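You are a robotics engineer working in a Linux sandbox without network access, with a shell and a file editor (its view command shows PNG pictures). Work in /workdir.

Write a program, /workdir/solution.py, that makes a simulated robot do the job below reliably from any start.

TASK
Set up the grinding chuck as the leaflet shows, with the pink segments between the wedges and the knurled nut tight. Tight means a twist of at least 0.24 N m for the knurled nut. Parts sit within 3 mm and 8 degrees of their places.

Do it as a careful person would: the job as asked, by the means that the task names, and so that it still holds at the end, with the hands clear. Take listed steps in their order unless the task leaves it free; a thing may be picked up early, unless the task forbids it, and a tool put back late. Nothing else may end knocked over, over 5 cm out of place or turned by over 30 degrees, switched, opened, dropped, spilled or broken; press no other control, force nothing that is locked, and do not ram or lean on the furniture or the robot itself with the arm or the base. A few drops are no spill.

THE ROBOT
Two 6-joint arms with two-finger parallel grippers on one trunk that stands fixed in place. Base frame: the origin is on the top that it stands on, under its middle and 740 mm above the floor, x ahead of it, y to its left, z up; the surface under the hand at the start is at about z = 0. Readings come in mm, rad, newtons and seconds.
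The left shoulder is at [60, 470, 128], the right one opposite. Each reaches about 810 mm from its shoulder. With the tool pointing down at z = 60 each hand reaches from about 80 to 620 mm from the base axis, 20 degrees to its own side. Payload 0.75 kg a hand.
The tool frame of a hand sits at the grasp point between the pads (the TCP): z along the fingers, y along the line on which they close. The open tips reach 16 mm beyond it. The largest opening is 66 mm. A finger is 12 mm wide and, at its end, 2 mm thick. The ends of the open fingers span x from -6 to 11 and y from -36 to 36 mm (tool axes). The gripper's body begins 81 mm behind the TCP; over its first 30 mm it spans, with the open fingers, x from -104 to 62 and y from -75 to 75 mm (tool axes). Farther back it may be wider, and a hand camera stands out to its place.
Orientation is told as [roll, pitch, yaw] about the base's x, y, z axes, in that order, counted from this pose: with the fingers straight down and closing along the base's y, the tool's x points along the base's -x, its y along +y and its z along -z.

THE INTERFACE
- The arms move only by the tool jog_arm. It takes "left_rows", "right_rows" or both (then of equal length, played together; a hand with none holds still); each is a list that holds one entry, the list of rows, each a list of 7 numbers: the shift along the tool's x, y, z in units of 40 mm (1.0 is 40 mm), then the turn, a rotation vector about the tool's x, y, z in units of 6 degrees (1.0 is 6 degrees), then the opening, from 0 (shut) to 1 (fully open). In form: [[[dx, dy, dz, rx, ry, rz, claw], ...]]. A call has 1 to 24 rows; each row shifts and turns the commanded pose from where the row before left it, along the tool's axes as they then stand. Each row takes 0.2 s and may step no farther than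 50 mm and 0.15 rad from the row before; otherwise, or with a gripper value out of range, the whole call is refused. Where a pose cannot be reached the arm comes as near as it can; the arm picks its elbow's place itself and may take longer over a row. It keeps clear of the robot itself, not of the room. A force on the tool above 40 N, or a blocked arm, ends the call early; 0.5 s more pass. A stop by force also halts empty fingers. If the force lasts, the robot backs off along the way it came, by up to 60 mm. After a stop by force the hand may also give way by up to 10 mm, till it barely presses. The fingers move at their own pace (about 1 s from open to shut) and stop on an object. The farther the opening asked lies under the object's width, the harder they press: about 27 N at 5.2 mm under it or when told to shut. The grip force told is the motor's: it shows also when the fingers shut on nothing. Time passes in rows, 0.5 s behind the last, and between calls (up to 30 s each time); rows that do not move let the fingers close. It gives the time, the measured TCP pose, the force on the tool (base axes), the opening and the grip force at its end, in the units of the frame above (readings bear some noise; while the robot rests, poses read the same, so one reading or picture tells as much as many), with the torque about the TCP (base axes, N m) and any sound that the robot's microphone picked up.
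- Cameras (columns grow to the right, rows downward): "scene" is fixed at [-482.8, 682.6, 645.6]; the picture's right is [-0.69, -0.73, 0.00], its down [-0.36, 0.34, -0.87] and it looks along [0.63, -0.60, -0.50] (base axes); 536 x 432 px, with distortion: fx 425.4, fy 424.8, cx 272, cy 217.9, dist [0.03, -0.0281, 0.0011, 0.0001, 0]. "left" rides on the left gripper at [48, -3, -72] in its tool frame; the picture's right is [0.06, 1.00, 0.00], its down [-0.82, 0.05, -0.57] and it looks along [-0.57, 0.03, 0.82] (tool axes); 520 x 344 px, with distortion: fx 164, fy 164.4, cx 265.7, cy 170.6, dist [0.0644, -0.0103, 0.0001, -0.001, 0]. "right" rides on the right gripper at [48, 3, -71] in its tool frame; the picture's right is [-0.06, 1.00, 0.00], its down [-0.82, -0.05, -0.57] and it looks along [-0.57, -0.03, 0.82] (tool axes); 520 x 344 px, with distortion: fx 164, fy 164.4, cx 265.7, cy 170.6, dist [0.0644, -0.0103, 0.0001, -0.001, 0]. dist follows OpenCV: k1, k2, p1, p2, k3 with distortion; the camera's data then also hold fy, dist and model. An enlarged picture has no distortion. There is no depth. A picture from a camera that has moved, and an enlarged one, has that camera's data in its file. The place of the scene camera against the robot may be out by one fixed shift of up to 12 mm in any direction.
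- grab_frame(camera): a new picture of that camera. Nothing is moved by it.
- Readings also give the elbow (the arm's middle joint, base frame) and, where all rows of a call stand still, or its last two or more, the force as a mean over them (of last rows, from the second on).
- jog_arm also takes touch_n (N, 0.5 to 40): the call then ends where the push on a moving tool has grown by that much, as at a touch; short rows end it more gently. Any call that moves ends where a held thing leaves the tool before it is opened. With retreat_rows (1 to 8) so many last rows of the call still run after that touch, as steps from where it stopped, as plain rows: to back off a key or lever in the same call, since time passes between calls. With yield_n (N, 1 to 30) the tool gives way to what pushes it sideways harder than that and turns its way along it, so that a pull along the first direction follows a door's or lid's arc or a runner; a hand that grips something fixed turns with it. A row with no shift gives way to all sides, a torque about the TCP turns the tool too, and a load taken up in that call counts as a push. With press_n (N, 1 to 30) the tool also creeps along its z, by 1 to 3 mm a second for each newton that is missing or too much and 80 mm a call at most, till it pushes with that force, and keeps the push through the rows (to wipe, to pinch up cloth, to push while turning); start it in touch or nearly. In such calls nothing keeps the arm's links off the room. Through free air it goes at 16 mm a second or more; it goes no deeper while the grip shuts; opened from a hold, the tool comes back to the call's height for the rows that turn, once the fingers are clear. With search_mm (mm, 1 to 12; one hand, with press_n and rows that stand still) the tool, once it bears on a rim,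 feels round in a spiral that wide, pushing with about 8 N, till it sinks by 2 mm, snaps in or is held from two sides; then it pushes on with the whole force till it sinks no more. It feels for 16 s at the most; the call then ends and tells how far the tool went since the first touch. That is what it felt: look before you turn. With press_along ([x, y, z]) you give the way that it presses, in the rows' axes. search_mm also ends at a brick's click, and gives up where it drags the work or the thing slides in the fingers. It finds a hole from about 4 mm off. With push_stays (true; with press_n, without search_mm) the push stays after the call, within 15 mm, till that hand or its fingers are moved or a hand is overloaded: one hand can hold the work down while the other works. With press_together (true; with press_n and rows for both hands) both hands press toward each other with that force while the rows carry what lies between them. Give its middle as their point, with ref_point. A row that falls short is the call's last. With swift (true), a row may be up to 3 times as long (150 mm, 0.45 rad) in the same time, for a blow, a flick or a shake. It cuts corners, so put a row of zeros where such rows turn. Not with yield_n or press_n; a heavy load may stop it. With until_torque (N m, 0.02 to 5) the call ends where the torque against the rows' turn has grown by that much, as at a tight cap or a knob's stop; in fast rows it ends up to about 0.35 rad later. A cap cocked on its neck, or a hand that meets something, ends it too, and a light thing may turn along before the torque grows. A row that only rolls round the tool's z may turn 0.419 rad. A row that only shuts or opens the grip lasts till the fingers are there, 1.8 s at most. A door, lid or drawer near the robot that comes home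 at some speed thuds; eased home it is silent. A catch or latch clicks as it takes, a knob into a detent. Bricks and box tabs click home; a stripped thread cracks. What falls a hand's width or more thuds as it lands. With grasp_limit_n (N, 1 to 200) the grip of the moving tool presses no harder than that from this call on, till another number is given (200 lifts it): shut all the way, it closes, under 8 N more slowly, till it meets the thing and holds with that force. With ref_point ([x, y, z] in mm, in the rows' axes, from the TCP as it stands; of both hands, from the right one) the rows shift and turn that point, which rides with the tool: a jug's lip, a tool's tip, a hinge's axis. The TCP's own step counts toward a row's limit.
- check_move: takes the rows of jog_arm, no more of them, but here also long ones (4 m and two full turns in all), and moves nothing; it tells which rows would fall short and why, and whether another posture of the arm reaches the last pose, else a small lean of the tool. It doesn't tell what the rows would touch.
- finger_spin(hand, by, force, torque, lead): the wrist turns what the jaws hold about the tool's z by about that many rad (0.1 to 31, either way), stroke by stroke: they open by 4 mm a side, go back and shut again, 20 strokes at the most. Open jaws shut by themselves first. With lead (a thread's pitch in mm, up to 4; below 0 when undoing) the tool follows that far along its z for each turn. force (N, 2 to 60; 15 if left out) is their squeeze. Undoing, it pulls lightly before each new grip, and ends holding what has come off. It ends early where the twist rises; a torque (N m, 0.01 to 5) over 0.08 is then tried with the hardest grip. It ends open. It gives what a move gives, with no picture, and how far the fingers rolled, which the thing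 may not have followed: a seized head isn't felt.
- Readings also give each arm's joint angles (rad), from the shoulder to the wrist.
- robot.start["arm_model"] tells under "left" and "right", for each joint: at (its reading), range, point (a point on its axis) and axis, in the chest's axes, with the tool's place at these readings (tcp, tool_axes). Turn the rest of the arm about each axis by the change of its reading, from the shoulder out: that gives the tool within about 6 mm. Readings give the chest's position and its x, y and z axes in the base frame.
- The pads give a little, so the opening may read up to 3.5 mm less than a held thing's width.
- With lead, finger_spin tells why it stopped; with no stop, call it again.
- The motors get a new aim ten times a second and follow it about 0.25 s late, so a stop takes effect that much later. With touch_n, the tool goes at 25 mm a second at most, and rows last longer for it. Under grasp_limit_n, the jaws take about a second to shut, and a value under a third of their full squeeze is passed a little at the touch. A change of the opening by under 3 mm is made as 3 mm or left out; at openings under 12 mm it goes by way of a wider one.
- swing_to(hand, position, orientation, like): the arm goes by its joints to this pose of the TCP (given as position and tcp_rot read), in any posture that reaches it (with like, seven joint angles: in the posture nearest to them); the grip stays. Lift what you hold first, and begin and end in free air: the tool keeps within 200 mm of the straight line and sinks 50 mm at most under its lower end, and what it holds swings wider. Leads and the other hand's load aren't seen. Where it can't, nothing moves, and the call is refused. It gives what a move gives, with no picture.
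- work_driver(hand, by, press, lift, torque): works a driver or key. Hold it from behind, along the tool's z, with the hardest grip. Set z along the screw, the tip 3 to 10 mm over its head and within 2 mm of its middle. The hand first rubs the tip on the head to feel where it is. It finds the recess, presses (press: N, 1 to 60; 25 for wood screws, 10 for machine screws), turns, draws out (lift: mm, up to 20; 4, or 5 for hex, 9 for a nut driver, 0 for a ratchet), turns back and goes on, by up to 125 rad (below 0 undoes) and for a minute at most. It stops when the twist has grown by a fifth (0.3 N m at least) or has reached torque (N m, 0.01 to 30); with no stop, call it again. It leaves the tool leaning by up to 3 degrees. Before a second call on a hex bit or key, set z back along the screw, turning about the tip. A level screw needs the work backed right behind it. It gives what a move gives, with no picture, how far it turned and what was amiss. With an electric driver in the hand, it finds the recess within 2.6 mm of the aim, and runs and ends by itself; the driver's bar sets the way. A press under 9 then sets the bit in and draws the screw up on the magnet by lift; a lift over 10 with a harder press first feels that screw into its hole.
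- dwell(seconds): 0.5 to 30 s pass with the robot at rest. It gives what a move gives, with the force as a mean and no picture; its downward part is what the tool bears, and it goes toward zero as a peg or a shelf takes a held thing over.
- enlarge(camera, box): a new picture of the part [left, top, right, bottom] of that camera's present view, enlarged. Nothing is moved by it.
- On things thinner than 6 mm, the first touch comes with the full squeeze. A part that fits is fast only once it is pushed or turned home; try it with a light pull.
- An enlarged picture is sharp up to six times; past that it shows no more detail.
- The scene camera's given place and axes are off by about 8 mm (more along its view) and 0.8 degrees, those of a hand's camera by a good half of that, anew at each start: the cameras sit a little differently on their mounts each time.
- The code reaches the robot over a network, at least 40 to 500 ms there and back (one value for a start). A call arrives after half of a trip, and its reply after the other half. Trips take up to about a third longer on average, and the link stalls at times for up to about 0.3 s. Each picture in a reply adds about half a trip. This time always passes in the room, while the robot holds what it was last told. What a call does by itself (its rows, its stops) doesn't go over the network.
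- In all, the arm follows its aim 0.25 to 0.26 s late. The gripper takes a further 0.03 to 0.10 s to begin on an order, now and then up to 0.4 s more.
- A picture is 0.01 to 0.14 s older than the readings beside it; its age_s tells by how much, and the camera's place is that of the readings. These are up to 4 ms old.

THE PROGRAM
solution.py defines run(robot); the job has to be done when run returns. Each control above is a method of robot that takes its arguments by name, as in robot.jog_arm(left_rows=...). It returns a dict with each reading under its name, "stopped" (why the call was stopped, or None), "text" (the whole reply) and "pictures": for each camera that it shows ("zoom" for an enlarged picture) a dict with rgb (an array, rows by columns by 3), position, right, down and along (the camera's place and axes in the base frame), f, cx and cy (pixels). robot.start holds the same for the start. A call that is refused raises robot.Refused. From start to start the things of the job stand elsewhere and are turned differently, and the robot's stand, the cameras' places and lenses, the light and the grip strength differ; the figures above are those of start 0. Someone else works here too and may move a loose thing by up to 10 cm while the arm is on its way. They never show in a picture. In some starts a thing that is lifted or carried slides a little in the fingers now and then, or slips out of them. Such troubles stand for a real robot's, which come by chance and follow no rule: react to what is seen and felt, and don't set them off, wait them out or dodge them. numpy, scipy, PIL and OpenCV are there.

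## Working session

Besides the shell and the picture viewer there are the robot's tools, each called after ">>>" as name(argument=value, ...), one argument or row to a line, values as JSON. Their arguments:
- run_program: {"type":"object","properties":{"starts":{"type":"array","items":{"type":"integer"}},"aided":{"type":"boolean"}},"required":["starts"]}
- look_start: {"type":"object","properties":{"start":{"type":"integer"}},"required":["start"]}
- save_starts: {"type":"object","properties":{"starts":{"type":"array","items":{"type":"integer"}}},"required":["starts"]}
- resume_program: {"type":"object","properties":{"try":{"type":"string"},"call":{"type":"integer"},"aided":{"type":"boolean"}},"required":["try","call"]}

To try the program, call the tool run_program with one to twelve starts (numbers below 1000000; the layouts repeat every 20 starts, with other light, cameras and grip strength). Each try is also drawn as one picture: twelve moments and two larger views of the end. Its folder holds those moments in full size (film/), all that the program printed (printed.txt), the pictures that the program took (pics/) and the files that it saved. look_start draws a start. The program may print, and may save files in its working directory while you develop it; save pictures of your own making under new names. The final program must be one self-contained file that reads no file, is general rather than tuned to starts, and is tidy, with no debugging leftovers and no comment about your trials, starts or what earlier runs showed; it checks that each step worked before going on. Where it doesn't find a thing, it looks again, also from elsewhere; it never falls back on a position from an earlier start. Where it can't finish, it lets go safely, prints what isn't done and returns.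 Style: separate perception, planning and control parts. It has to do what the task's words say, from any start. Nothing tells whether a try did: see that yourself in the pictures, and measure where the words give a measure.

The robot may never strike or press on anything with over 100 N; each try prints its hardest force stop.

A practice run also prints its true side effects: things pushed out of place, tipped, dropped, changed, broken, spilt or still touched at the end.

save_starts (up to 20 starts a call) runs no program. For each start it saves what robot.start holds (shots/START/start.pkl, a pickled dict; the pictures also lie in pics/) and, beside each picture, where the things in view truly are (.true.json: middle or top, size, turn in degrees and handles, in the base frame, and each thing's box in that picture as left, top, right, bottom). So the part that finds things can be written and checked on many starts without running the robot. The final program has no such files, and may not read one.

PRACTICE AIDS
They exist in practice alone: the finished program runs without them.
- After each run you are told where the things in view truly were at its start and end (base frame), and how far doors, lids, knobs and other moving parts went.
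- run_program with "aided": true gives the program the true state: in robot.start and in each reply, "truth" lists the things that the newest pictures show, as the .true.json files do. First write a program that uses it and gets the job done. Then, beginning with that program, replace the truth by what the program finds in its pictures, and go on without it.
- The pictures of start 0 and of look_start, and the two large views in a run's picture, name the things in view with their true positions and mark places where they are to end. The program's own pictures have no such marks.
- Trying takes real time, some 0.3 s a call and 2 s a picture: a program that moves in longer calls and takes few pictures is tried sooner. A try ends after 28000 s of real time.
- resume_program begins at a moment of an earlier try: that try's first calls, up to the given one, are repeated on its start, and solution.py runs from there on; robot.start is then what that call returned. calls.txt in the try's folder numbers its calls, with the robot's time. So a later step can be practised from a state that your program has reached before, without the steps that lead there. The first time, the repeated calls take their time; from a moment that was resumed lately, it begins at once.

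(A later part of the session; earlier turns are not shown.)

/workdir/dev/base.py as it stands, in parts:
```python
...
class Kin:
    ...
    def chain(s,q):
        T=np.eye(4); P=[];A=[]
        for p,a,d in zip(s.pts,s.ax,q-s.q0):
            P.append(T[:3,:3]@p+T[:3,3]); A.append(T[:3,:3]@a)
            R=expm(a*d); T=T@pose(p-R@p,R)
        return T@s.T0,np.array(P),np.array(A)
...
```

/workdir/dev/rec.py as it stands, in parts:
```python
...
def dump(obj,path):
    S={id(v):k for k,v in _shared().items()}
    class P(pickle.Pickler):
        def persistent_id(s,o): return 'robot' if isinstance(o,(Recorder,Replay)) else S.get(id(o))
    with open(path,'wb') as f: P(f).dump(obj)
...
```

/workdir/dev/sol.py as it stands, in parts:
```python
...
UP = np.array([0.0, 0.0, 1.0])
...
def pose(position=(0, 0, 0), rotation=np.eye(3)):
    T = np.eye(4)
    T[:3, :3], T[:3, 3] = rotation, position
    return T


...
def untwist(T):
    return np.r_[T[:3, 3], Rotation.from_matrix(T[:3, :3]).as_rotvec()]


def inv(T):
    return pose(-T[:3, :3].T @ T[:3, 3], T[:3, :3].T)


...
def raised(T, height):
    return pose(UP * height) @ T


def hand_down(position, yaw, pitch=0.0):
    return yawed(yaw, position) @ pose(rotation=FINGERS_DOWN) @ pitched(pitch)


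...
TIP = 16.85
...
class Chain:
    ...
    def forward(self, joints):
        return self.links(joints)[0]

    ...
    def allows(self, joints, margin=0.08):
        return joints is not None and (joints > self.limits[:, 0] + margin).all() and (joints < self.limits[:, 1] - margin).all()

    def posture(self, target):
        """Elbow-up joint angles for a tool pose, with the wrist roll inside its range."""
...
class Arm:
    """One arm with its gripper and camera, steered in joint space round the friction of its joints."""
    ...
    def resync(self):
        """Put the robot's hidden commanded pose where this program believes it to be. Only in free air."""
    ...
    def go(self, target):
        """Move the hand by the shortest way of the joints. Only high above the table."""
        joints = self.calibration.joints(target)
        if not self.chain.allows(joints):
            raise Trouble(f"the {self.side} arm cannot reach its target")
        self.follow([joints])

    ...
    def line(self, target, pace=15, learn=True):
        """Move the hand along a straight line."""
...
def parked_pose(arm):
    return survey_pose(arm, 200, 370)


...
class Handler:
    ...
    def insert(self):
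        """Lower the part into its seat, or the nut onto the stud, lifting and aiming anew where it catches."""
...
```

```bash
cd /workdir; rm -rf runs/017*/pics; cat runs/017_start60/trace.txt | head -30 | cut -c1-220; echo; grep -v "^[0-9]*  \(part\|lower\)" runs/017_start61/trace.txt | cut -c1-200 | head -70
```

```text
78  take_in - + wed(52,-282)
78  take_in - + wed(-0,-243) nut(201,-245) wed(61,-205) wed(10,-161)
78  take_in - + wed(136,-117) was(208,-117) wed(2,-107)
78  take_in - + seg(9,334) cla(274,316)
78  take_in - + seg(165,213) seg(70,260)
78  take_in - + seg(2,172) seg(71,156) seg(167,147)
78 chuck [162.2   2.1   0.    0.    0.    0.4] leaflet [276.8 -24.9   0.2   0.   -0.   -1.7] 15 nut(201,-245) wed(52,-282) wed(-0,-243) wed(61,-205) wed(10,-161) wed(136,-117) was(208,-117) wed(2,-107) seg(9,334) cla(274
78 == steel wedge right seat 3 tilt 0 width 20.5 from [  52.2 -281.8    0.6] lean 0 t 109
81 Traceback (most recent call last):
  File "/workdir/dev/tr.py", line 58, in run
    try: (job or sol.run)(r)
         ~~~~~~~~~~~~~~~~^^^
  File "/workdir/dev/sol.py", line 1656, in run
    arm.follow(plan_route(world, arm, parked_pose(arm)))
    ~~~~~~~~~~^^^^^^^^^^^^^^^^^^^^^^^^^^^^^^^^^^^^^^^^^^
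  File "/workdir/dev/sol.py", line 1158, in follow
    self.play(commands, pace, rest=1)
    ~~~~~~~~~^^^^^^^^^^^^^^^^^^^^^^^^
  File "/workdir/dev/sol.py", line 1126, in play
    stopped = self.jog(rows[first:first + 24])
  File "/workdir/dev/tr.py", line 14, in f
    try: out=old(self,*a,**k)
             ~~~^^^^^^^^^^^^^
  File "/workdir/dev/sol.py", line 1132, in jog
    stopped = self.read(self.robot.jog_arm(**{self.side + "_rows": [rows]}, **options))["stopped"]
                        ~~~~~~~~~~~~~~~~~~^^^^^^^^^^^^^^^^^^^^^^^^^^^^^^^^^^^^^^^^^^^^
  File "/workdir/dev/rec.py", line 19, in call
    try: r=f(**k)
           ~^^^^^

77  take_in - + wed(212,-337) nut(298,-279) wed(203,-271)
77  take_in - + wed(197,-164) wed(194,-214)
77  take_in - + was(262,-139) wed(31,-92)
77  take_in - + seg(34,317) seg(110,343) cla(247,348)
77  take_in - + seg(43,260)
77  take_in - + seg(48,115)
77 chuck [169.2   1.4   0.    0.    0.    1.1] leaflet [301.5   6.4  -0.    0.    0.   -0.6] 12 wed(212,-337) wed(203,-271) nut(298,-279) wed(194,-214) wed(197,-164) was(262,-139) wed(31,-92) seg(34,3
77  search ['steel wedge', 'pink segment']
118  take_in - + seg(161,135) wed(104,175)
134  take_in - wed(104,175) + seg(107,178)
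160  take_in - + wed(54,-333)
160 == steel wedge right seat 2 tilt 0 width 20.5 from [ 197.2 -163.5    0.2] lean 0 t 327
174  held 0.77 [ 0.2 -0.6  0.5 -0.3  0.  -0.1] 20.0
177  held 0.81 [ 0.2 -0.5  0.8 -0.4  0.  -0.2] 20.0
177  aim [-2.   0.4 20.5 -0.3  0.  -0.6] chuck 0.78 [ 0.1  0.7  0.2  0.  -0.   0.1]
181  held 0.82 [ 0.3 -0.5  0.8 -0.4 -0.  -0.2] 20.0
181  aim [-0.4 -0.2 22.2  0.2  0.  -0.1] chuck 0.79 [-0.3  0.3 -0.1 -0.   0.1  0.1]
188  held 0.81 [ 0.3 -0.5  0.7 -0.4 -0.1 -0.2] 20.0
188  aim [ 0.2 -0.3 -0.4  0.1 -0.2  0.3] chuck 0.81 [-0.1  0.8  0.2 -0.  -0.   0.1]
193  released 0.86 [-0.2 -0.3 -0.1 -0.   0.   0.3]
193 == steel wedge right seat 3 tilt 0 width 20.5 from [ 211.9 -337.2    0.6] lean 1 t 374
208  held 0.77 [ 0.2  0.2 -0.1 -0.1  0.3  0.1] 20.0
212  held 0.82 [ 0.2  0.4  0.2 -0.2  0.2  0.1] 20.0
212  aim [-3.5  2.5 28.9 -0.4  0.1 -0.6] chuck 0.72 [-0.6  0.1 -0.2 -0.  -0.1  0.1]
219  held 0.82 [ 0.2  0.4  0.1 -0.1  0.2  0. ] 20.0
219  aim [ 0.5  0.3 23.5  0.2  0.1  0.1] chuck 0.74 [-0.6  0.3 -0.2 -0.   0.   0.1]
226  held 0.83 [ 0.2  0.4  0.   0.1  0.1 -0. ] 20.0
226  aim [-0.4  0.2 -0.3 -0.2 -0.4 -0.3] chuck 0.72 [-0.6  0.6 -0.2 -0.  -0.1  0.2]
231  released 0.82 [-0.5  0.2  0.3  0.1 -0.1 -0.2]
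231 == steel wedge right seat 1 tilt 0 width 20.5 from [ 193.7 -214.3   -0.3] lean 0 t 428
243  held 0.77 [-0.   1.2  0.4 -0.4 -0.1 -0.1] 20.0
247  held 0.81 [-0.2  1.3  0.7 -0.2  0.2 -0.1] 20.0
247  aim [-1.8 -2.  23.3  0.4  0.5  0. ] chuck 0.71 [ 0.2  0.2  0.1 -0.1 -0.  -0.1]
256  held 0.84 [-0.2  1.3  0.7 -0.2  0.2 -0.1] 20.0
256  aim [-0.1  0.4 23.3 -0.1  0.3 -0.1] chuck 0.72 [ 0.3  0.6 -0.   0.2 -0.1 -0. ]
263  held 0.83 [-0.1  1.2  0.7 -0.2 -0.  -0. ] 20.0
263  aim [-0.5 -0.2 -0.3  0.1 -0.1  0.1] chuck 0.71 [-0.2  0.  -0.  -0.1 -0.  -0. ]
268  released 0.9 [-0.2 -0.2  0.6  0.1 -0.3  0.2]
268 == steel wedge right seat 4 tilt 0 width 20.5 from [ 203.3 -270.9    0.4] lean 0 t 479
280  held 0.77 [-0.1  0.3  0.8  0.3 -0.1  0.1] 20.0
283  held 0.79 [-0.1  0.3  0.9  0.3 -0.   0.1] 20.0
283  aim [ 0.   0.6 28.5  1.2  0.7 -0.3] chuck 0.55 [-0.9 -0.1 -0.9  0.   0.9  0.3]
289  held 0.79 [-0.1  0.4  0.9  0.4 -0.   0.1] 20.0
289  aim [-0.1  0.2 22.9 -0.3  0.4 -0.1] chuck 0.6 [-0.6 -0.5 -0.7 -0.4  0.5  0.2]
296  held 0.78 [-0.1  0.4  0.8  0.5  0.   0.1] 20.0
296  aim [ 0.1 -0.5 -0.2  0.1 -0.4 -0.3] chuck 0.64 [-1.1 -0.2 -0.3 -0.1  0.7  0.3]
301  released 0.85 [-0.1 -0.5  0.4  0.9  0.1 -0.3]
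301 == steel wedge right seat 0 tilt 24 width 20.5 from [ 30.9 -92.2  -1. ] lean 0 t 526
318  held 0.78 [-0.1 -0.5  0.7 -0.2  0.   0.1] 20.0
322  held 0.83 [-0.1 -0.6  0.9 -0.1 -0.  -0.1] 20.0
322  aim [ 1.4 -3.1 24.8  0.4  0.3  0.1] chuck 0.57 [-0.1 -0.6 -1.  -0.2 -0.7 -0.1]
330  held 0.83 [-0.1 -0.6  0.9 -0.1 -0.1 -0.1] 20.0
330  aim [ 1.  -0.1 25.3 -0.   0.1  0.2] chuck 0.53 [-0.3 -0.7 -1.2 -0.1 -0.8 -0.1]
337  held 0.85 [-0.1 -0.6  0.9 -0.  -0.1 -0.2] 20.0
337  aim [-0.2 -0.2 -0.4 -0.  -0.4 -0.2] chuck 0.75 [-0.8 -0.5 -0.8 -0.  -0.1  0.1]
342  released 0.82 [-0.5 -0.6  0.6 -0.5  0.1 -0.2]
342 == steel wedge right seat None tilt 35 width 20.5 from [  54.2 -333.1   -0.2] lean 0 t 584
366  unsettled [23.7 74.   4.2]
366 TROUBLE in pick : the fingers do not get round the steel wedge score 0.86
366  recover 34.4 False
369  search ['steel wedge']
369 TROUBLE in travel : there is no free way for the right arm score 0.86
369 Traceback (most recent call last):
  File "/workdir/dev/tr.py", line 58, in run
    try: (job or sol.run)(r)
         ~~~~~~~~~~~~~~~~^^^
  File "/workdir/dev/sol.py", line 1656, in run
    arm.follow(plan_route(world, arm, parked_pose(arm)))
               ~~~~~~~~~~^^^^^^^^^^^^^^^^^^^^^^^^^^^^^^
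  File "/workdir/dev/sol.py", line 1040, in plan_route
```

```bash
cd /workdir; grep -v "^[0-9]*  \(part\|lower\|aim\)" runs/017_start64/trace.txt | cut -c1-200 | head -120
```

```text
78  take_in - + wed(25,-293) nut(219,-278)
78  take_in - + wed(160,-217) wed(-6,-194) wed(221,-193) wed(58,-182) wed(119,-233)
78  take_in - + seg(138,305) seg(67,331) cla(244,376)
78  take_in - + seg(11,257) seg(76,242) seg(163,218)
78  take_in - + was(131,142) seg(40,147)
78 chuck [162.1  -1.1   0.    0.    0.   -0.2] leaflet [264.1 -75.   -0.2   0.1   0.   -0.5] 15 nut(219,-278) wed(25,-293) wed(160,-217) wed(221,-193) wed(-6,-194) wed(119,-233) wed(58,-182) seg(67,33
78 == steel wedge right seat 2 tilt 0 width 20.5 from [  25.4 -292.8   -1.1] lean 1 t 128
90  STOP stopped in row 5 (right hand): the held thing left the tool; the commanded pose is now the measured one [1.6, 3.2, 1.0]
90 TROUBLE in pick : the right arm stopped: stopped in row 5 (right hand): the held thing left the tool; the commanded pose is now the measured one score 0.83
90  recover 0.0 True
93  search ['steel wedge']
96  take_in - + wed(27,-293)
96 == steel wedge right seat 2 tilt 0 width 20.5 from [  26.9 -293.5   -0.8] lean 1 t 164
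107  STOP stopped in row 5 (right hand): the held thing left the tool; the commanded pose is now the measured one [1.5, 3.5, 2.5]
107 TROUBLE in pick : the right arm stopped: stopped in row 5 (right hand): the held thing left the tool; the commanded pose is now the measured one score 0.82
107  recover 0.0 True
110  search ['steel wedge']
113  take_in - + wed(29,-291)
113 == steel wedge right seat 2 tilt 0 width 20.5 from [  28.8 -291.6   -0.5] lean 1 t 193
125  held 0.78 [ 0.1 -0.1  0.4 -0.5  0.1 -0.4] 20.0
129  held 0.84 [ 0.1 -0.1  0.5 -0.6  0.2 -0.4] 20.0
134  held 0.83 [ 0.1 -0.1  0.5 -0.6  0.2 -0.5] 20.0
141  held 0.83 [ 0.2 -0.   0.5 -0.4 -0.2 -0.4] 20.0
146  released 0.85 [ 0.3 -0.2 -0.   0.  -0.3  0.1]
146 == steel wedge right seat 3 tilt 0 width 20.5 from [  58.4 -182.3   -1.4] lean 0 t 239
158  held 0.77 [-0.  -0.1  0.2 -0.4  0.1 -0.2] 20.0
162  held 0.75 [-0.2  0.   0.6 -0.   0.4 -0.1] 20.0
171  held 0.75 [-0.2  0.   0.6 -0.   0.5 -0.1] 20.0
178  held 0.79 [-0.2 -0.   0.5 -0.1  0.3 -0. ] 20.0
183  released 0.88 [-0.3 -0.5 -0.  -0.1 -0.   0.1]
183 == steel wedge right seat 1 tilt 0 width 20.5 from [  -5.7 -193.8   -1.2] lean 0 t 289
196  held 0.79 [-0.  -0.4 -0.1  0.1 -0.1  0.1] 20.0
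200  held 0.86 [-0.  -0.5 -0.3 -0.   0.  -0.1] 20.0
207  held 0.83 [ 0.  -0.5 -0.3 -0.1 -0.2 -0. ] 20.0
212  released 0.9 [-0.  -0.3  0.2  0.  -0.3  0. ]
212 == steel wedge right seat 4 tilt 0 width 20.5 from [ 118.7 -232.8   -1.3] lean 0 t 333
224  STOP stopped in row 5 (right hand): the held thing left the tool; the commanded pose is now the measured one [-2.7, 0.6, 0.2]
224 TROUBLE in pick : the right arm stopped: stopped in row 5 (right hand): the held thing left the tool; the commanded pose is now the measured one score 0.82
224  recover 0.0 True
227  search ['steel wedge']
230  take_in - + wed(119,-231)
230 == steel wedge right seat 4 tilt 12 width 20.5 from [ 221.5 -193.3   -0.6] lean 1 t 363
242  held 0.88 [-0.  -0.7  1.   0.1 -0.2 -0.2] 20.0
245  held 0.86 [ 0.  -0.7  1.   0.2 -0.2 -0.2] 20.0
251  held 0.86 [ 0.  -0.8  1.   0.2 -0.2 -0.2] 20.0
258  held 0.88 [-0.  -0.8  1.   0.2 -0.1 -0.2] 20.0
263  released 0.87 [-0.3 -0.2  0.   0.3  0.  -0. ]
263 == steel wedge right seat 0 tilt 12 width 20.5 from [ 119.1 -231.2   -1.1] lean 0 t 407
275  held 0.83 [-0.  -0.8 -0.2 -0.2 -0.  -0.2] 20.0
278  held 0.86 [-0.1 -1.4 -2.2  0.1  0.2 -0.3] 20.0
286  held 0.87 [-0.1 -1.5 -2.2  0.1  0.2 -0.3] 20.0
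293  held 0.89 [-0.1 -1.5 -2.2  0.1  0.1 -0.4] 20.0
298  released 0.85 [-0.2 -0.4  0.4  0.2 -0.2 -0.2]
298 == steel wedge right seat 5 tilt 0 width 20.5 from [ 160.1 -216.7   -1. ] lean 0 t 454
310  held 0.78 [-0.1 -1.2 -0.6  0.1  0.3  0.1] 20.0
313  held 0.85 [-0.1 -1.2 -0.6  0.1  0.3  0.1] 20.0
320  held 0.84 [-0.2 -1.2 -0.6  0.1  0.4  0. ] 20.0
327  held 0.84 [-0.1 -1.2 -0.6  0.1  0.2  0. ] 20.0
332  released 0.87 [-0.1 -0.2  0.4  0.4 -0.2  0.1]
332 == pink segment left seat 3 tilt 0 width 20.5 from [ 39.8 147.2   0.3] lean 0 t 497
348  held 0.78 [ 0.3 -0.8 -0.1 -0.  -0.3  0. ] 19.6
352  held 0.76 [ 0.3 -0.9 -0.1 -0.1 -0.3 -0. ] 19.6
361  held 0.73 [ 0.4 -0.9  0.  -0.1 -0.3 -0. ] 19.6
366  released 0.72 [-0.1 -1.  -0.  -0.3 -0.  -0. ]
366 == pink segment left seat 2 tilt 0 width 20.5 from [ 10.7 257.1  -0.2] lean 0 t 552
378  held 0.73 [ 0.2  0.6  0.3  0.1 -0.4  0.1] 19.6
381  held 0.74 [ 0.2  0.8  0.4  0.2 -0.3  0.1] 19.6
387  held 0.73 [ 0.2  0.8  0.4  0.2 -0.4  0.1] 19.6
396  held 0.73 [ 0.3  0.9  0.5  0.4 -0.4  0.2] 19.6
401  released 0.73 [-0.2  0.2  1.1  0.3 -0.5  0.2]
401 == pink segment left seat 1 tilt 0 width 20.5 from [137.8 304.9   0.8] lean 0 t 598
414  held 0.75 [-0.2 -0.3  0.4 -0.1  0.3  0.2] 19.6
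417  held 0.76 [-0.2 -0.   0.5  0.   0.3  0.2] 19.6
426  held 0.76 [-0.2 -0.   0.5  0.   0.2  0.2] 19.6
435  held 0.73 [-0.2  0.1  0.5  0.1  0.2  0.1] 19.6
440  released 0.71 [-0.8  0.2  0.1  0.3 -0.1 -0. ]
440 == pink segment left seat 4 tilt 0 width 20.5 from [ 76.1 242.    0.3] lean 0 t 652
454  held 0.72 [ 0.6  0.9 -0.9  0.2 -0.8 -0.2] 19.6
458  held 0.74 [ 0.7  1.  -0.7  0.4 -0.9 -0.1] 19.6
463  held 0.75 [ 0.6  1.  -0.7  0.4 -0.8 -0.1] 19.6
472  held 0.74 [ 0.6  1.2 -0.7  0.5 -0.8 -0.1] 19.6
477  released 0.69 [0.2 0.6 0.  0.4 0.3 0.1]
477 == pink segment left seat 5 tilt 0 width 20.5 from [163.1 218.3   1.1] lean 0 t 703
489  held 0.7 [-0.3 -0.2  0.6 -0.   0.3  0.1] 19.6
492  held 0.72 [-0.4 -0.2  0.7  0.   0.4  0. ] 19.6
500  held 0.74 [-0.3 -0.2  0.7  0.   0.4  0. ] 19.6
509  held 0.71 [-0.3 -0.1  0.7  0.1  0.4  0. ] 19.6
514  released 0.72 [-0.3  0.6  0.4 -0.2 -0.1  0.4]
514 == pink segment left seat None tilt 45 width 41 from [ 44.3 353.5  10.6] lean 89 t 754
527  held 0.73 [ 0.3  0.2 -0.5  0.1  0.1  0.2] 40.0
530  held 0.8 [ 0.1  0.2 -0.5  0.2  0.3 -0.1] 40.0
536 == pink segment left seat 0 tilt 0 width 20.5 from [100. 260.   0.] lean 0 t 795
541 end t 807 cpu 29
```

```bash
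cd /workdir; cat > dev/lg.py <<'E'
import sys,pickle,numpy as np
np.set_printoptions(precision=1,suppress=True,linewidth=220)
d,a,b=sys.argv[1],int(sys.argv[2]),int(sys.argv[3])
log,_=pickle.load(open(f'/workdir/runs/{d}/log.pkl','rb'))
for i in range(a,min(b+1,len(log))):
    n,k,r=log[i]
    if isinstance(r,str): print(i,n,'REFUSED',r); continue
    side='left' if 'left_rows' in k or k.get('camera')=='left' or k.get('hand')=='left' else 'right'
    if n=='enlarge': print(i,n,side,k['box']); continue
    rows=np.array(k.get(side+'_rows',[[[0]*7]]))[0]
    p=np.array(r[side+'_position'])
    T=[t for t in r.get('truth') or [] if 'chuck' not in t['name'] and 'leaf' not in t['name']]
    t=min(T,key=lambda t:np.linalg.norm(np.array(t['centre'])-p)) if T else None
    print(i,n[:3],side[0],len(rows),rows[:,:3].sum(0)*40,'t',r['time_s'],p,'F',r[side+'_contact_force'],'gap',r[side+'_finger_gap'],r[side+'_grasp_force'],t and (t['name'].split()[-1],t['centre'],t['yaw']),r['stopped'] or '',r.get('sound') or '', r['text'].split('\n')[0][:200] if len(sys.argv)>4 else '')
E
python3 dev/lg.py 017_start64 85 92; python3 dev/lg.py 017_start64 105 108;  python3 dev/lg.py 017_start64 221 225; python3 dev/lg.py 017_start64 121 124; python3 dev/lg.py 017_start61 342 369 t
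```

```text
85 enlarge right [203, 89, 316, 165]
86 jog r 4 [ 0.2  0.7 17.5] t 148.4 [  18.9 -281.    35.3] F [1.7, 1.7, 7.3] gap 35.1 0.1 ('wedge', [31.0, -291.0, 11.0], -129.0)   
87 jog r 3 [ 0.6 -0.6  5.3] t 149.8 [  18.7 -280.    29.8] F [-2.1, 0.7, 8.2] gap 35.1 0.1 ('wedge', [31.0, -291.0, 11.0], -129.0)   
88 jog r 2 [-2.7 -1.9 -3.7] t 151.0 [  18.9 -280.1   29.7] F [-0.5, 1.4, -2.9] gap 35.1 0.1 ('wedge', [31.0, -291.0, 11.0], -129.0)   
89 jog r 2 [0. 0. 0.] t 152.4 [  18.9 -280.    29.8] F [1.9, -1.5, 0.8] gap 20.0 33.0 ('wedge', [32.0, -291.0, 11.0], -129.0)   
90 jog r 5 [ -2.8  -2.4 -24.2] t 154.6 [  19.1 -280.8   49.6] F [1.6, 3.2, 1.0] gap 0.0 26.6 ('wedge', [33.0, -291.0, 11.0], -129.0) stopped in row 5 (right hand): the held thing left the tool; the commanded pose is now the measured one  
91 jog r 2 [0. 0. 0.] t 156.1 [  19.  -280.9   49.5] F [1.0, 3.1, 1.2] gap 31.1 0.0 ('wedge', [33.0, -291.0, 11.0], -129.0)   
92 jog r 8 [ -5.8  -4.  -77. ] t 158.5 [  19.2 -280.3  121.2] F [-0.8, 2.8, -9.7] gap 31.1 0.1 ('wedge', [33.0, -291.0, 11.0], -129.0)   
105 jog r 2 [-2.7 -1.6 -3.3] t 179.3 [  20.1 -281.1   29.3] F [-0.6, 0.7, -3.5] gap 35.1 0.0 ('wedge', [33.0, -291.0, 11.0], -129.0)   
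106 jog r 2 [0. 0. 0.] t 180.9 [  20.1 -281.1   29.4] F [-0.3, 0.9, 0.0] gap 20.0 32.2 ('wedge', [32.0, -292.0, 11.0], -129.0)   
107 jog r 5 [ -2.7  -2.4 -24. ] t 183.2 [  20.1 -281.3   49. ] F [1.5, 3.5, 2.5] gap 0.0 25.4 ('wedge', [34.0, -289.0, 11.0], -130.0) stopped in row 5 (right hand): the held thing left the tool; the commanded pose is now the measured one  
108 jog r 2 [0. 0. 0.] t 184.8 [  20.  -281.4   48.9] F [1.3, 3.0, 1.3] gap 31.1 0.1 ('wedge', [34.0, -289.0, 11.0], -130.0)   
221 jog r 3 [ 0.2 -1.   5.2] t 348.9 [ 118.3 -219.    30.7] F [-0.1, 2.1, 7.3] gap 34.8 0.2 ('wedge', [124.0, -231.0, 11.0], -20.0)   
222 jog r 2 [-3.4  0.7 -5.7] t 350.0 [ 118.4 -219.1   30.5] F [1.3, 3.7, -2.8] gap 34.8 0.1 ('wedge', [124.0, -231.0, 11.0], -20.0)   
223 jog r 2 [0. 0. 0.] t 351.4 [ 118.4 -219.1   30.6] F [1.4, 1.9, -0.7] gap 20.0 33.7 ('wedge', [124.0, -231.0, 11.0], -20.0)   
224 jog r 5 [ -4.    0.4 -25.2] t 353.5 [ 118.5 -218.8   50.7] F [-2.7, 0.6, 0.2] gap 0.0 26.3 ('wedge', [124.0, -230.0, 11.0], -21.0) stopped in row 5 (right hand): the held thing left the tool; the commanded pose is now the measured one  
225 jog r 2 [0. 0. 0.] t 355.1 [ 119.  -218.9   50.7] F [0.5, -4.1, -2.1] gap 31.1 0.1 ('wedge', [124.0, -230.0, 11.0], -21.0)   
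121 jog r 3 [-0.1  0.6  5. ] t 206.8 [  21.2 -278.5   29.8] F [-0.6, 1.7, 7.5] gap 35.1 0.1 ('wedge', [34.0, -289.0, 11.0], -130.0)   
122 jog r 2 [-2.4 -2.7 -3.6] t 208.0 [  21.3 -278.5   29.5] F [0.2, 1.0, -3.6] gap 35.1 0.1 ('wedge', [34.0, -289.0, 11.0], -130.0)   
123 jog r 2 [0. 0. 0.] t 209.3 [  21.4 -278.4   29.6] F [-1.5, -1.9, 0.6] gap 20.0 33.1 ('wedge', [34.0, -289.0, 11.0], -130.0)   
124 jog r 5 [ -2.7  -2.9 -23.9] t 211.1 [  21.8 -278.1   48.4] F [-0.8, 1.7, -12.2] gap 20.0 32.6 ('wedge', [34.0, -289.0, 30.0], -130.0)   
342 enlarge right [225, 0, 520, 196]
343 jog r 2 [0. 0. 0.] t 586.7 [221.8  20.5  93.3] F [3.2, 6.2, 3.2] gap 35.2 0.1 ('wedge', [216.0, 30.0, 25.0], 30.0)   time_s: 586.7
344 jog r 21 [186.1 330.8  96.6] t 591.9 [  47.7 -335.1  106.4] F [0.3, 1.9, 8.2] gap 35.2 0.0 ('wedge', [45.0, -332.0, 11.0], 36.0)   time_s: 591.9
345 enlarge right [220, 129, 307, 187]
346 enlarge right [139, 74, 391, 242]
347 jog r 8 [-32.9  -1.   41.1] t 594.3 [  45.9 -334.1   98.4] F [1.1, 1.8, 7.6] gap 35.2 0.0 ('wedge', [45.0, -332.0, 11.0], 36.0)   time_s: 594.3
348 enlarge right [219, 128, 306, 186]
349 jog r 5 [ 20.5  -1.8 -22.7] t 596.7 [  48.9 -338.7  122.7] F [-1.4, 1.2, -10.9] gap 35.2 0.0 ('wedge', [45.0, -332.0, 11.0], 36.0)   time_s: 596.7
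350 jog r 5 [-2.6  0.4  3.9] t 598.7 [  48.5 -336.2  123. ] F [-3.6, 6.6, 3.6] gap 35.2 0.1 ('wedge', [45.0, -332.0, 11.0], 36.0)   time_s: 598.7
351 jog r 5 [-5.3 -0.9  4.7] t 600.5 [  48.2 -334.6  116.6] F [-0.7, 4.8, 5.1] gap 35.2 0.0 ('wedge', [45.0, -332.0, 11.0], 36.0)   time_s: 600.5
352 jog r 4 [-2.9 -0.4  3.7] t 602.1 [  48.3 -334.3  111.9] F [-0.9, 1.0, 7.2] gap 35.2 0.0 ('wedge', [45.0, -332.0, 11.0], 36.0)   time_s: 602.1
353 jog r 3 [-2.1  0.2  2.5] t 603.5 [  48.4 -334.5  109.3] F [-1.6, 2.1, 7.5] gap 35.2 0.0 ('wedge', [45.0, -332.0, 11.0], 36.0)   time_s: 603.5
354 jog r 3 [-1.5 -0.1  2. ] t 604.9 [  48.3 -334.3  105.7] F [-0.3, 1.4, 7.4] gap 35.2 0.1 ('wedge', [45.0, -332.0, 11.0], 36.0)   time_s: 604.9
355 jog r 3 [-0.9 -0.1  1.3] t 606.3 [  48.  -333.9  104.6] F [-0.3, -0.2, 6.8] gap 35.2 0.0 ('wedge', [45.0, -332.0, 11.0], 36.0)   time_s: 606.3
356 jog r 3 [-0.5 -0.3  1.2] t 607.7 [  48.6 -334.6  102.6] F [-1.3, 1.7, 6.3] gap 35.2 0.1 ('wedge', [45.0, -332.0, 11.0], 36.0)   time_s: 607.7
357 jog r 13 [-29.1   3.5  52.7] t 609.2 [  48.7 -335.4   99.7] F [0.5, 2.1, 7.3] gap 35.2 0.0 ('wedge', [45.0, -332.0, 11.0], 36.0)   time_s: 609.2
358 jog r 17 [-8.1  2.  18.9] t 612.8 [  49.5 -337.7  100.6] F [0.7, 1.0, 7.4] gap 35.2 0.1 ('wedge', [45.0, -332.0, 11.0], 36.0)   time_s: 612.8
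359 jog r 10 [-6.4  2.5 18.4] t 615.2 [  49.8 -339.9  103. ] F [0.7, 1.9, 8.6] gap 35.2 0.0 ('wedge', [45.0, -332.0, 11.0], 36.0)   time_s: 615.2
360 jog r 10 [-5.8  3.1 20. ] t 617.6 [  51.  -339.2  103.6] F [0.3, 1.4, 7.6] gap 35.2 0.0 ('wedge', [45.0, -332.0, 11.0], 36.0)   time_s: 617.6
361 jog r 11 [-4.3  4.5 20.4] t 620.1 [  51.5 -341.3  104.6] F [-2.3, 4.6, 4.8] gap 35.2 0.0 ('wedge', [45.0, -332.0, 11.0], 36.0)   time_s: 620.1
362 jog r 11 [-3.4  5.6 20. ] t 622.7 [  52.9 -345.8  104.4] F [-1.1, 7.8, 3.8] gap 35.2 0.1 ('wedge', [45.0, -332.0, 11.0], 36.0)   time_s: 622.7
363 jog r 11 [-2.8  5.  19.6] t 625.3 [  51.9 -348.6  104. ] F [-1.5, 8.6, 2.9] gap 35.2 0.1 ('wedge', [45.0, -332.0, 11.0], 36.0)   time_s: 625.3
364 jog r 10 [-1.9  5.3 18.8] t 627.7 [  52.2 -351.1  103.3] F [-4.0, 12.9, 1.6] gap 34.8 0.0 ('wedge', [45.0, -332.0, 11.0], 36.0)   time_s: 627.7
365 jog r 10 [-1.1  5.3 17.8] t 630.1 [  53.9 -352.6  103.8] F [-5.2, 13.5, 3.1] gap 34.8 0.0 ('wedge', [45.0, -332.0, 11.0], 36.0)   time_s: 630.1
366 jog r 11 [-0.2  6.2 16.9] t 632.9 [  55.9 -354.6  104.2] F [-3.8, 15.8, 6.8] gap 34.4 0.3 ('wedge', [45.0, -332.0, 11.0], 36.0)   time_s: 632.9
367 jog r 2 [0. 0. 0.] t 634.1 [  55.9 -354.7  104.1] F [-4.7, 15.4, 5.8] gap 34.4 0.0 ('wedge', [45.0, -332.0, 11.0], 36.0)   time_s: 634.1
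368 jog r 13 [  -5.8  -38.  -125.9] t 637.5 [  36.  -266.1  191.3] F [5.2, -12.5, -5.8] gap 35.2 0.1 ('wedge', [45.0, -332.0, 11.0], 36.0)   time_s: 637.5
369 swi r 1 [0 0 0] t 638.5 [  36.  -265.9  191.3] F [-0.4, -0.8, 4.0] gap 35.2 0.1 ('wedge', [45.0, -332.0, 11.0], 36.0)   time_s: 638.5
```

```bash
cd /workdir; grep -v "^[0-9]*  \(lower\)" runs/017_start68/trace.txt | cut -c1-200 | grep -B9 -A7 TROUBLE
```

```text
107  held 0.81 [-0.   1.   0.  -0.3 -0.  -0.2] 19.8
107  aim [-0.3  1.1 22.7  0.2  0.   0.1] chuck 0.81 [-0.5 -1.3 -0.8 -0.2 -0.  -0.1]
112  held 0.81 [-0.   1.   0.  -0.2 -0.  -0.2] 19.8
112  aim [ 0.4 -0.2 23.9 -0.  -0.1 -0.1] chuck 0.81 [-0.6 -1.4 -1.2 -0.2  0.  -0.1]
119  held 0.8 [-0.2  0.9 -0.3 -0.2  0.3 -0.2] 19.8
119  aim [ 0.1  0.2 -0.5 -0.1  0.3 -0.2] chuck 0.81 [-0.  -1.2 -0.9 -0.2 -0.1 -0.1]
124  released 0.86 [ 0.2  0.  -0.1 -0.1  0.4  0.1]
124 == steel wedge right seat 3 tilt 0 width 20.5 from [  73.2 -243.9    0.7] lean 0 t 208
128  part 0.83 [-0.9 -1.8  0.2 -0.1 -0.1  0.4]
130 TROUBLE in see_part : the steel wedge is not where it was score 0.02
130  recover 35.0 False
133  search ['steel wedge']
136  take_in - + wed(20,-172)
136 == steel wedge right seat 3 tilt 0 width 20.5 from [  95.4 -173.4    0.1] lean 0 t 229
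140  part 0.83 [ 0.  -1.2  0.2 -0.1 -0.   0.4]
142  part 0.81 [ 0.2  0.1 -0.5 -0.1 -0.1 -0.1]
148  held 0.76 [ 0.3  0.5 -0.7 -0.1 -0.2 -0.2] 19.8
--
241  part 0.78 [ 0.  -0.5 -0.  -0.1 -0.   0. ]
248  held 0.83 [ 0.2 -0.3 -0.6 -0.1 -0.1  0.1] 19.8
252  held 0.82 [ 0.3 -0.3 -0.6 -0.1 -0.2  0.1] 19.8
252  aim [-0.7 -0.  27.5  0.8 -0.4 -0.1] chuck 0.69 [ 0.3 -0.5 -1.5 -0.5 -0.1  0.2]
257  held 0.81 [ 0.3 -0.3 -0.5 -0.2 -0.2  0. ] 19.8
257  aim [-0.4 -0.4 23.2 -0.1  0.1  0.1] chuck 0.69 [ 0.2 -0.3 -1.8 -0.5 -0.1  0.2]
264  held 0.8 [ 0.3 -0.3 -0.5 -0.  -0.3  0.1] 19.8
264  aim [-0.1  0.1  0.4  0.  -0.1  0. ] chuck 0.66 [ 0.4 -0.6 -1.6 -0.4  0.   0. ]
269  released 0.84 [ 0.6  2.4 -0.7  5.9 -1.6 -0. ]
269 TROUBLE in check_seat : the steel wedge does not sit right score 0.84
269  recover 29.9 False
272 == steel wedge right seat 0 tilt 0 width 20.5 from [215.4 -13.   13. ] lean 6 t 437
276  part 0.65 [ 0.7 -0.  -0.9 -1.3  0.1  0.4]
278  part 0.65 [-0.  -1.2  0.7 -2.1  0.4 -0.3]
285  held 0.86 [ 0.1 -0.7  1.2 -2.5  0.6 -0.1] 19.8
288  held 0.86 [-0.  -0.7  1.2 -2.5  0.7 -0.2] 19.8
288  aim [-0.5  1.  22.9  0.2 -0.   0.1] chuck 0.67 [ 0.3 -0.  -1.1 -0.3  0.1  0. ]
--
292  aim [ 0.6 -0.  25.2 -0.   0.1 -0.2] chuck 0.67 [ 0.1 -0.2 -1.4 -0.2  0.1  0. ]
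299  held 0.86 [ 0.1 -0.7  1.1 -2.5  0.6 -0.1] 19.8
299  aim [-0.1  0.2 -0.2 -0.2 -0.   0.1] chuck 0.7 [ 0.4 -0.1 -1.1  0.1 -0.1 -0.1]
304  released 0.84 [-0.2  0.1  0.4  0.  -0.4 -0.1]
304 == steel wedge right seat 5 tilt 12 width 20.5 from [ 237.7 -175.4    0.1] lean 0 t 479
308  part 0.82 [ 0.5 -0.5  0.7  0.  -0.   0.4]
310  part 0.84 [ 0.5  0.3  0.1  0.  -0.1 -0.1]
318  held 0.85 [ 0.3  1.   0.4  0.5 -0.2 -0.1] 19.8
319  STOP stopped in row 7 (right hand): the held thing left the tool; the commanded pose is now the measured one [2.5, 1.5, 2.6]
319 TROUBLE in travel : the right arm stopped: stopped in row 7 (right hand): the held thing left the tool; the commanded pose is now the measured one score 0.85
319  recover 0.0 True
322  search ['steel wedge']
325  take_in - + wed(208,-158)
327 end t 522 cpu 23
```

```bash
cd /workdir; python3 - <<'E'
import pickle
log,_=pickle.load(open('runs/017_start61/log.pkl','rb'))
for i in (344,347,357): print(i,log[i][2]['text'][-700:],'\n', [k for k in log[i][2] if not k.startswith(('left','right'))], log[i][2]['right_joint angles'])
E
grep -n "check_move" -r dev/*.py | head
```

```text
344 [0.002, -0.012, -1.576]
left_contact_force: [0.3, 1.1, -0.3]
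left_moment: [-0.01, 0.0, 0.0]
left_finger_gap: 66.0
left_grasp_force: 0.2
left_joint angles: [0.628, -0.623, 0.0, 2.047, 0.009, 1.709, -0.946]
left_elbow: [-43.0, 544.8, 406.0]
right_position: [47.7, -335.1, 106.4]
right_tcp_rot: [0.016, 0.644, 2.141]
right_contact_force: [0.3, 1.9, 8.2]
right_moment: [-0.43, -0.05, -0.1]
right_finger_gap: 35.2
right_grasp_force: 0.0
right_joint angles: [1.874, -0.195, 0.0, 2.36, -0.143, 1.607, -0.222]
right_elbow: [60.1, -470.1, 434.0]
right joints allow a turn about the tool's z of: [3.142, -2.793]
chest position: [-0.1, 0.0, 128.1]
chest axes: [[1.0, 0.0, 0.0], [0.0, 1.0, 0.0], [0.0, 0.0, 1.0]] 
 ['stopped', 'text', 'time_s', 'chest position', 'chest axes', 'truth', 'pictures'] [1.874, -0.195, 0.0, 2.36, -0.143, 1.607, -0.222]
347 ft_joint angles: [0.628, -0.623, 0.0, 2.047, 0.009, 1.709, -0.946]
left_elbow: [-43.0, 544.8, 406.0]
right_position: [45.9, -334.1, 98.4]
right_tcp_rot: [0.012, 0.644, 2.142]
right_contact_force: [1.1, 1.8, 7.6]
right_moment: [-0.37, -0.26, 0.04]
right_finger_gap: 35.2
right_grasp_force: 0.0
right_joint angles: [1.883, -0.173, 0.0, 2.37, -0.143, 1.576, -0.209]
right_elbow: [58.0, -463.0, 434.1]
right hand out of reach, approached as far as the arm can: row 3 (row 3: the arm would meet the robot's body; short by 9.0 mm and 0.0 rad)
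right joints allow a turn about the tool's z of: [3.142, -2.793]
chest position: [-0.1, 0.0, 128.1]
chest axes: [[1.0, 0.0, 0.0], [0.0, 1.0, 0.0], [0.0, 0.0, 1.0]] 
 ['stopped', 'text', 'time_s', 'chest position', 'chest axes', 'truth', 'pictures'] [1.883, -0.173, 0.0, 2.37, -0.143, 1.576, -0.209]
357 left_joint angles: [0.628, -0.623, 0.0, 2.047, 0.009, 1.709, -0.946]
left_elbow: [-43.0, 544.8, 406.0]
right_position: [48.7, -335.4, 99.7]
right_tcp_rot: [0.014, 0.641, 2.159]
right_contact_force: [0.5, 2.1, 7.3]
right_moment: [-0.39, -0.21, 0.07]
right_finger_gap: 35.2
right_grasp_force: 0.0
right_joint angles: [1.88, -0.185, 0.0, 2.375, -0.152, 1.578, -0.227]
right_elbow: [59.0, -467.2, 434.0]
right hand out of reach, approached as far as the arm can: row 3 (row 3: the arm would meet the robot's body; short by 8.0 mm and 0.0 rad)
right joints allow a turn about the tool's z of: [0.0, -2.793]
chest position: [-0.1, 0.0, 128.1]
chest axes: [[1.0, 0.0, 0.0], [0.0, 1.0, 0.0], [0.0, 0.0, 1.0]] 
 ['stopped', 'text', 'time_s', 'chest position', 'chest axes', 'truth', 'pictures'] [1.88, -0.185, 0.0, 2.375, -0.152, 1.578, -0.227]
```

View /workdir/runs/017_start61/film.png

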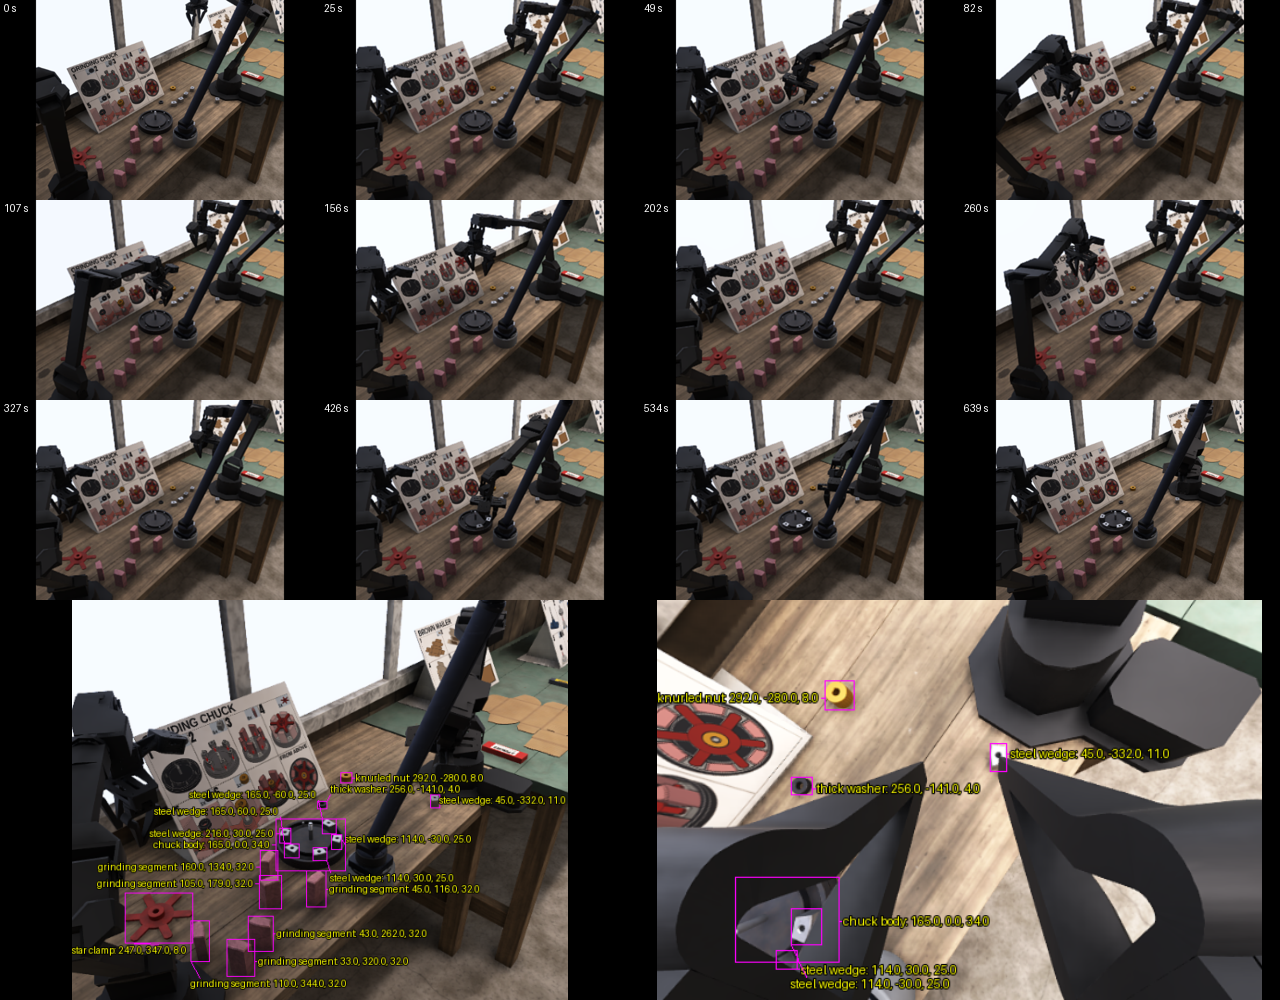

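```bash
cd /workdir; cat > dev/x5.py <<'E'
from sol import *
import sol, rec, time
np.set_printoptions(precision=1,suppress=True,linewidth=200)
def run(r):
    a=Arm(r,'right'); a.line(hand_down([200,-380,250],0),30); a.go(parked_pose(a)); a.resync()
    def check(Ts,claw):
        rows=[];T=a.chain.forward(a.command)
        for G in Ts:
            s=untwist(inv(T)@G); rows.append(np.r_[s[:3]/40,np.degrees(s[3:])/6,claw].tolist()); T=G
        return r.check_move(right_rows=[rows])
    t=time.time()
    rep=check([hand_down([45,-332,z],-54) for z in(200,150,120,100,80,60,40,28)],.5); print(rep, time.time()-t)
    rep=check([hand_down([45,-232,z],-54) for z in(200,150,120,100,80,60,40,28)],.5); print(rep['text'])
    rep=check([hand_down([45,y,28],0) for y in range(-250,-370,-5)],.5); print(rep['text'])
    rep=check([hand_down([45,y,28],0) for y in range(-250,-370,-5)],.0); print(rep['text'])
E
cat > solution.py <<'E'
import sys; sys.path.insert(0,'/workdir/dev')
import x5
def run(robot): x5.run(robot)
E
```

```text
(no output)
```

>>> run_program(
  starts=[61],
  aided=true,
)

```text
start 61: the program ran to its end; ended at 10 s after 7 calls; force stops 0; side effects: none; picture: runs/018_start61/film.png
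truly, at the start (base frame, mm): steel wedge middle [25.0, -90.0, 11.0], turned 26.0 degrees; grinding segment middle [160.0, 134.0, 32.0], turned 19.0 degrees; steel wedge middle [187.0, -215.0, 11.0], turned -12.0 degrees; grinding segment middle [45.0, 116.0, 32.0], turned 2.0 degrees; steel wedge middle [45.0, -332.0, 11.0], turned 36.0 degrees; grinding segment middle [33.0, 320.0, 32.0], turned -68.0 degrees; steel wedge middle [192.0, -164.0, 11.0], turned 142.0 degrees; grinding segment middle [105.0, 179.0, 32.0], turned -23.0 degrees; steel wedge middle [196.0, -271.0, 11.0], turned 13.0 degrees; grinding segment middle [43.0, 262.0, 32.0], turned 115.0 degrees; steel wedge middle [204.0, -338.0, 11.0], turned 19.0 degrees; grinding segment middle [110.0, 344.0, 32.0], turned -117.0 degrees; star clamp middle [247.0, 347.0, 8.0], turned -14.0 degrees; thick washer middle [256.0, -141.0, 4.0], turned 59.0 degrees; knurled nut middle [292.0, -280.0, 8.0], turned -110.0 degrees
truly, at the end (base frame, mm): steel wedge middle [25.0, -90.0, 11.0], turned 26.0 degrees; grinding segment middle [160.0, 134.0, 32.0], turned 19.0 degrees; steel wedge middle [187.0, -215.0, 11.0], turned -12.0 degrees; grinding segment middle [45.0, 116.0, 32.0], turned 2.0 degrees; steel wedge middle [45.0, -332.0, 11.0], turned 36.0 degrees; grinding segment middle [33.0, 320.0, 32.0], turned -68.0 degrees; steel wedge middle [192.0, -164.0, 11.0], turned 142.0 degrees; grinding segment middle [105.0, 179.0, 32.0], turned -23.0 degrees; steel wedge middle [196.0, -271.0, 11.0], turned 13.0 degrees; grinding segment middle [43.0, 262.0, 32.0], turned 115.0 degrees; steel wedge middle [204.0, -338.0, 11.0], turned 19.0 degrees; grinding segment middle [110.0, 344.0, 32.0], turned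 -117.0 degrees; star clamp middle [247.0, 347.0, 8.0], turned -14.0 degrees; thick washer middle [256.0, -141.0, 4.0], turned 59.0 degrees; knurled nut middle [292.0, -280.0, 8.0], turned -110.0 degrees; chuck body middle [165.0, 0.0, 34.0], turned -90.0 degrees
.0], 'size': [20.0, 41.0, 64.0], 'yaw': 19.0, 'tilt': 0, 'foot_top_z': [0.0, 64.0]}, {'name': 'steel wedge', 'centre': [187.0, -215.0, 11.0], 'size': [20.0, 30.0, 22.0], 'yaw': -12.0, 'tilt': 0, 'foot_top_z': [0.0, 22.0]}, {'name': 'grinding segment', 'centre': [45.0, 116.0, 32.0], 'size': [20.0, 41.0, 64.0], 'yaw': 2.0, 'tilt': 0, 'foot_top_z': [0.0, 64.0]}, {'name': 'steel wedge', 'centre': [45.0, -332.0, 11.0], 'size': [20.0, 30.0, 22.0], 'yaw': 36.0, 'tilt': 0, 'foot_top_z': [0.0, 22.0]}, {'name': 'grinding segment', 'centre': [33.0, 320.0, 32.0], 'size': [20.0, 41.0, 64.0], 'yaw': -68.0, 'tilt': 0, 'foot_top_z': [0.0, 64.0]}, {'name': 'steel wedge', 'centre': [192.0, -164.0, 11.0], 'size': [20.0, 30.0, 22.0], 'yaw': 142.0, 'tilt': 0, 'foot_top_z': [0.0, 22.0]}, {'name': 'grinding segment', 'centre': [105.0, 179.0, 32.0], 'size': [20.0, 41.0, 64.0], 'yaw': -23.0, 'tilt': 0, 'foot_top_z': [0.0, 64.0]}, {'name': 'steel wedge', 'centre': [196.0, -271.0, 11.0], 'size': [20.0, 30.0, 22.0], 'yaw': 13.0, 'tilt': 0, 'foot_top_z': [0.0, 22.0]}, {'name': 'grinding segment', 'centre': [43.0, 262.0, 32.0], 'size': [20.0, 41.0, 64.0], 'yaw': 115.0, 'tilt': 0, 'foot_top_z': [0.0, 64.0]}, {'name': 'steel wedge', 'centre': [204.0, -338.0, 11.0], 'size': [20.0, 30.0, 22.0], 'yaw': 19.0, 'tilt': 0, 'foot_top_z': [0.0, 22.0]}, {'name': 'grinding segment', 'centre': [110.0, 344.0, 32.0], 'size': [20.0, 41.0, 64.0], 'yaw': -117.0, 'tilt': 0, 'foot_top_z': [0.0, 64.0]}, {'name': 'star clamp', 'centre': [247.0, 347.0, 8.0], 'size':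 [132.0, 118.0, 16.0], 'yaw': -14.0, 'tilt': 0, 'foot_top_z': [0.0, 16.0]}, {'name': 'thick washer', 'centre': [256.0, -141.0, 4.0], 'size': [24.0, 24.0, 8.0], 'yaw': 59.0, 'tilt': 0, 'foot_top_z': [0.0, 8.0]}, {'name': 'knurled nut', 'centre': [292.0, -280.0, 8.0], 'size': [32.0, 32.0, 15.0], 'yaw': -110.0, 'tilt': 0, 'foot_top_z': [0.0, 15.0]}, {'name': 'chuck body', 'centre': [165.0, 0.0, 34.0], 'size': [156.0, 156.0, 68.0], 'yaw': -90.0, 'tilt': 0, 'foot_top_z': [0.0, 68.0]}], 'pictures': {}} 0.21741080284118652
every row is in reach
right hand would fall short: row 12, 13, 14, 15, 16, 17, 18, 19, 20, 21, 22, 23, 24 (row 12: the arm would meet the robot's body; short by 6.0 mm and 0.0 rad; no clear posture reaches the last pose from here)
right hand would fall short: row 12, 13, 14, 15, 16, 17, 18, 19, 20, 21, 22, 23, 24 (row 12: the arm would meet the robot's body; short by 6.0 mm and 0.0 rad; no clear posture reaches the last pose from here)
```

```bash
cd /workdir; head -c 700 runs/018_start61/printed.txt; cat > dev/x5.py <<'E'
from sol import *
import sol, rec, time, re, pickle
np.set_printoptions(precision=1,suppress=True,linewidth=200)
def run(r):
    a=Arm(r,'right'); a.line(hand_down([200,-380,250],0),30); a.go(parked_pose(a)); a.resync()
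    def check(Ts,claw):
        rows=[];T=a.chain.forward(a.command)
        for G in Ts:
            s=untwist(inv(T)@G); rows.append(np.r_[s[:3]/40,np.degrees(s[3:])/6,claw].tolist()); T=G
        return r.check_move(right_rows=[rows])['text']
    out=[]; rng=np.random.default_rng(int(r.start['right_position'][0]))
    for i in range(500):
        foot=i%3!=2
        c=np.array([60,-470,0.]) if foot else np.zeros(3)
        ang=np.radians(rng.uniform(30,120) if foot else rng.uniform(-100,0)); u=np.array([np.cos(ang),np.sin(ang),0])
        yaw=rng.uniform(-180,180); tilt=rng.choice([0,0,rng.uniform(-55,55),rng.uniform(-25,25)]); z=rng.choice([17,17,44,rng.uniform(10,130)])
        ds=np.linspace(225,115,23) if foot else np.linspace(170,38,23)
        Ts=[hand_down(c+u*d+UP*z,yaw,tilt)@pose([-3.4,0,5-TIP]) for d in ds]
        q=a.chain.posture(Ts[0])
        if not a.chain.allows(q,.1): continue
        mid=a.chain.forward((a.joints+a.chain.posture(raised(Ts[0],60)))/2) if a.chain.posture(raised(Ts[0],60)) is not None else Ts[0]
        claw=rng.choice([.52,.52,.8])
        try: t=check([mid]+Ts,claw)
        except r.Refused as e: t='REFUSED '+str(e)
        out.append((foot,ang,yaw,tilt,z,claw,ds,Ts,t))
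    pickle.dump(out,open('map.pkl','wb'))
E
```

```text
{'stopped': None, 'text': "right hand would fall short: row 5, 6, 7, 8 (row 5: the arm would meet the robot's body; short by 7.0 mm and 0.0 rad; no clear posture reaches the last pose from here; it does with the tool turned by [-0.419, -0.314, 0.0] rad about the base axes)", 'right hand would fall short': "row 5, 6, 7, 8 (row 5: the arm would meet the robot's body; short by 7.0 mm and 0.0 rad; no clear posture reaches the last pose from here; it does with the tool turned by [-0.419, -0.314, 0.0] rad about the base axes)", 'truth': [{'name': 'steel wedge', 'centre': [25.0, -90.0, 11.0], 'size': [20.0, 30.0, 22.0], 'yaw': 26.0, 'tilt': 0, 'foot_top_z': [0.0, 22.0]}, {'name': 'grinding segment'
```

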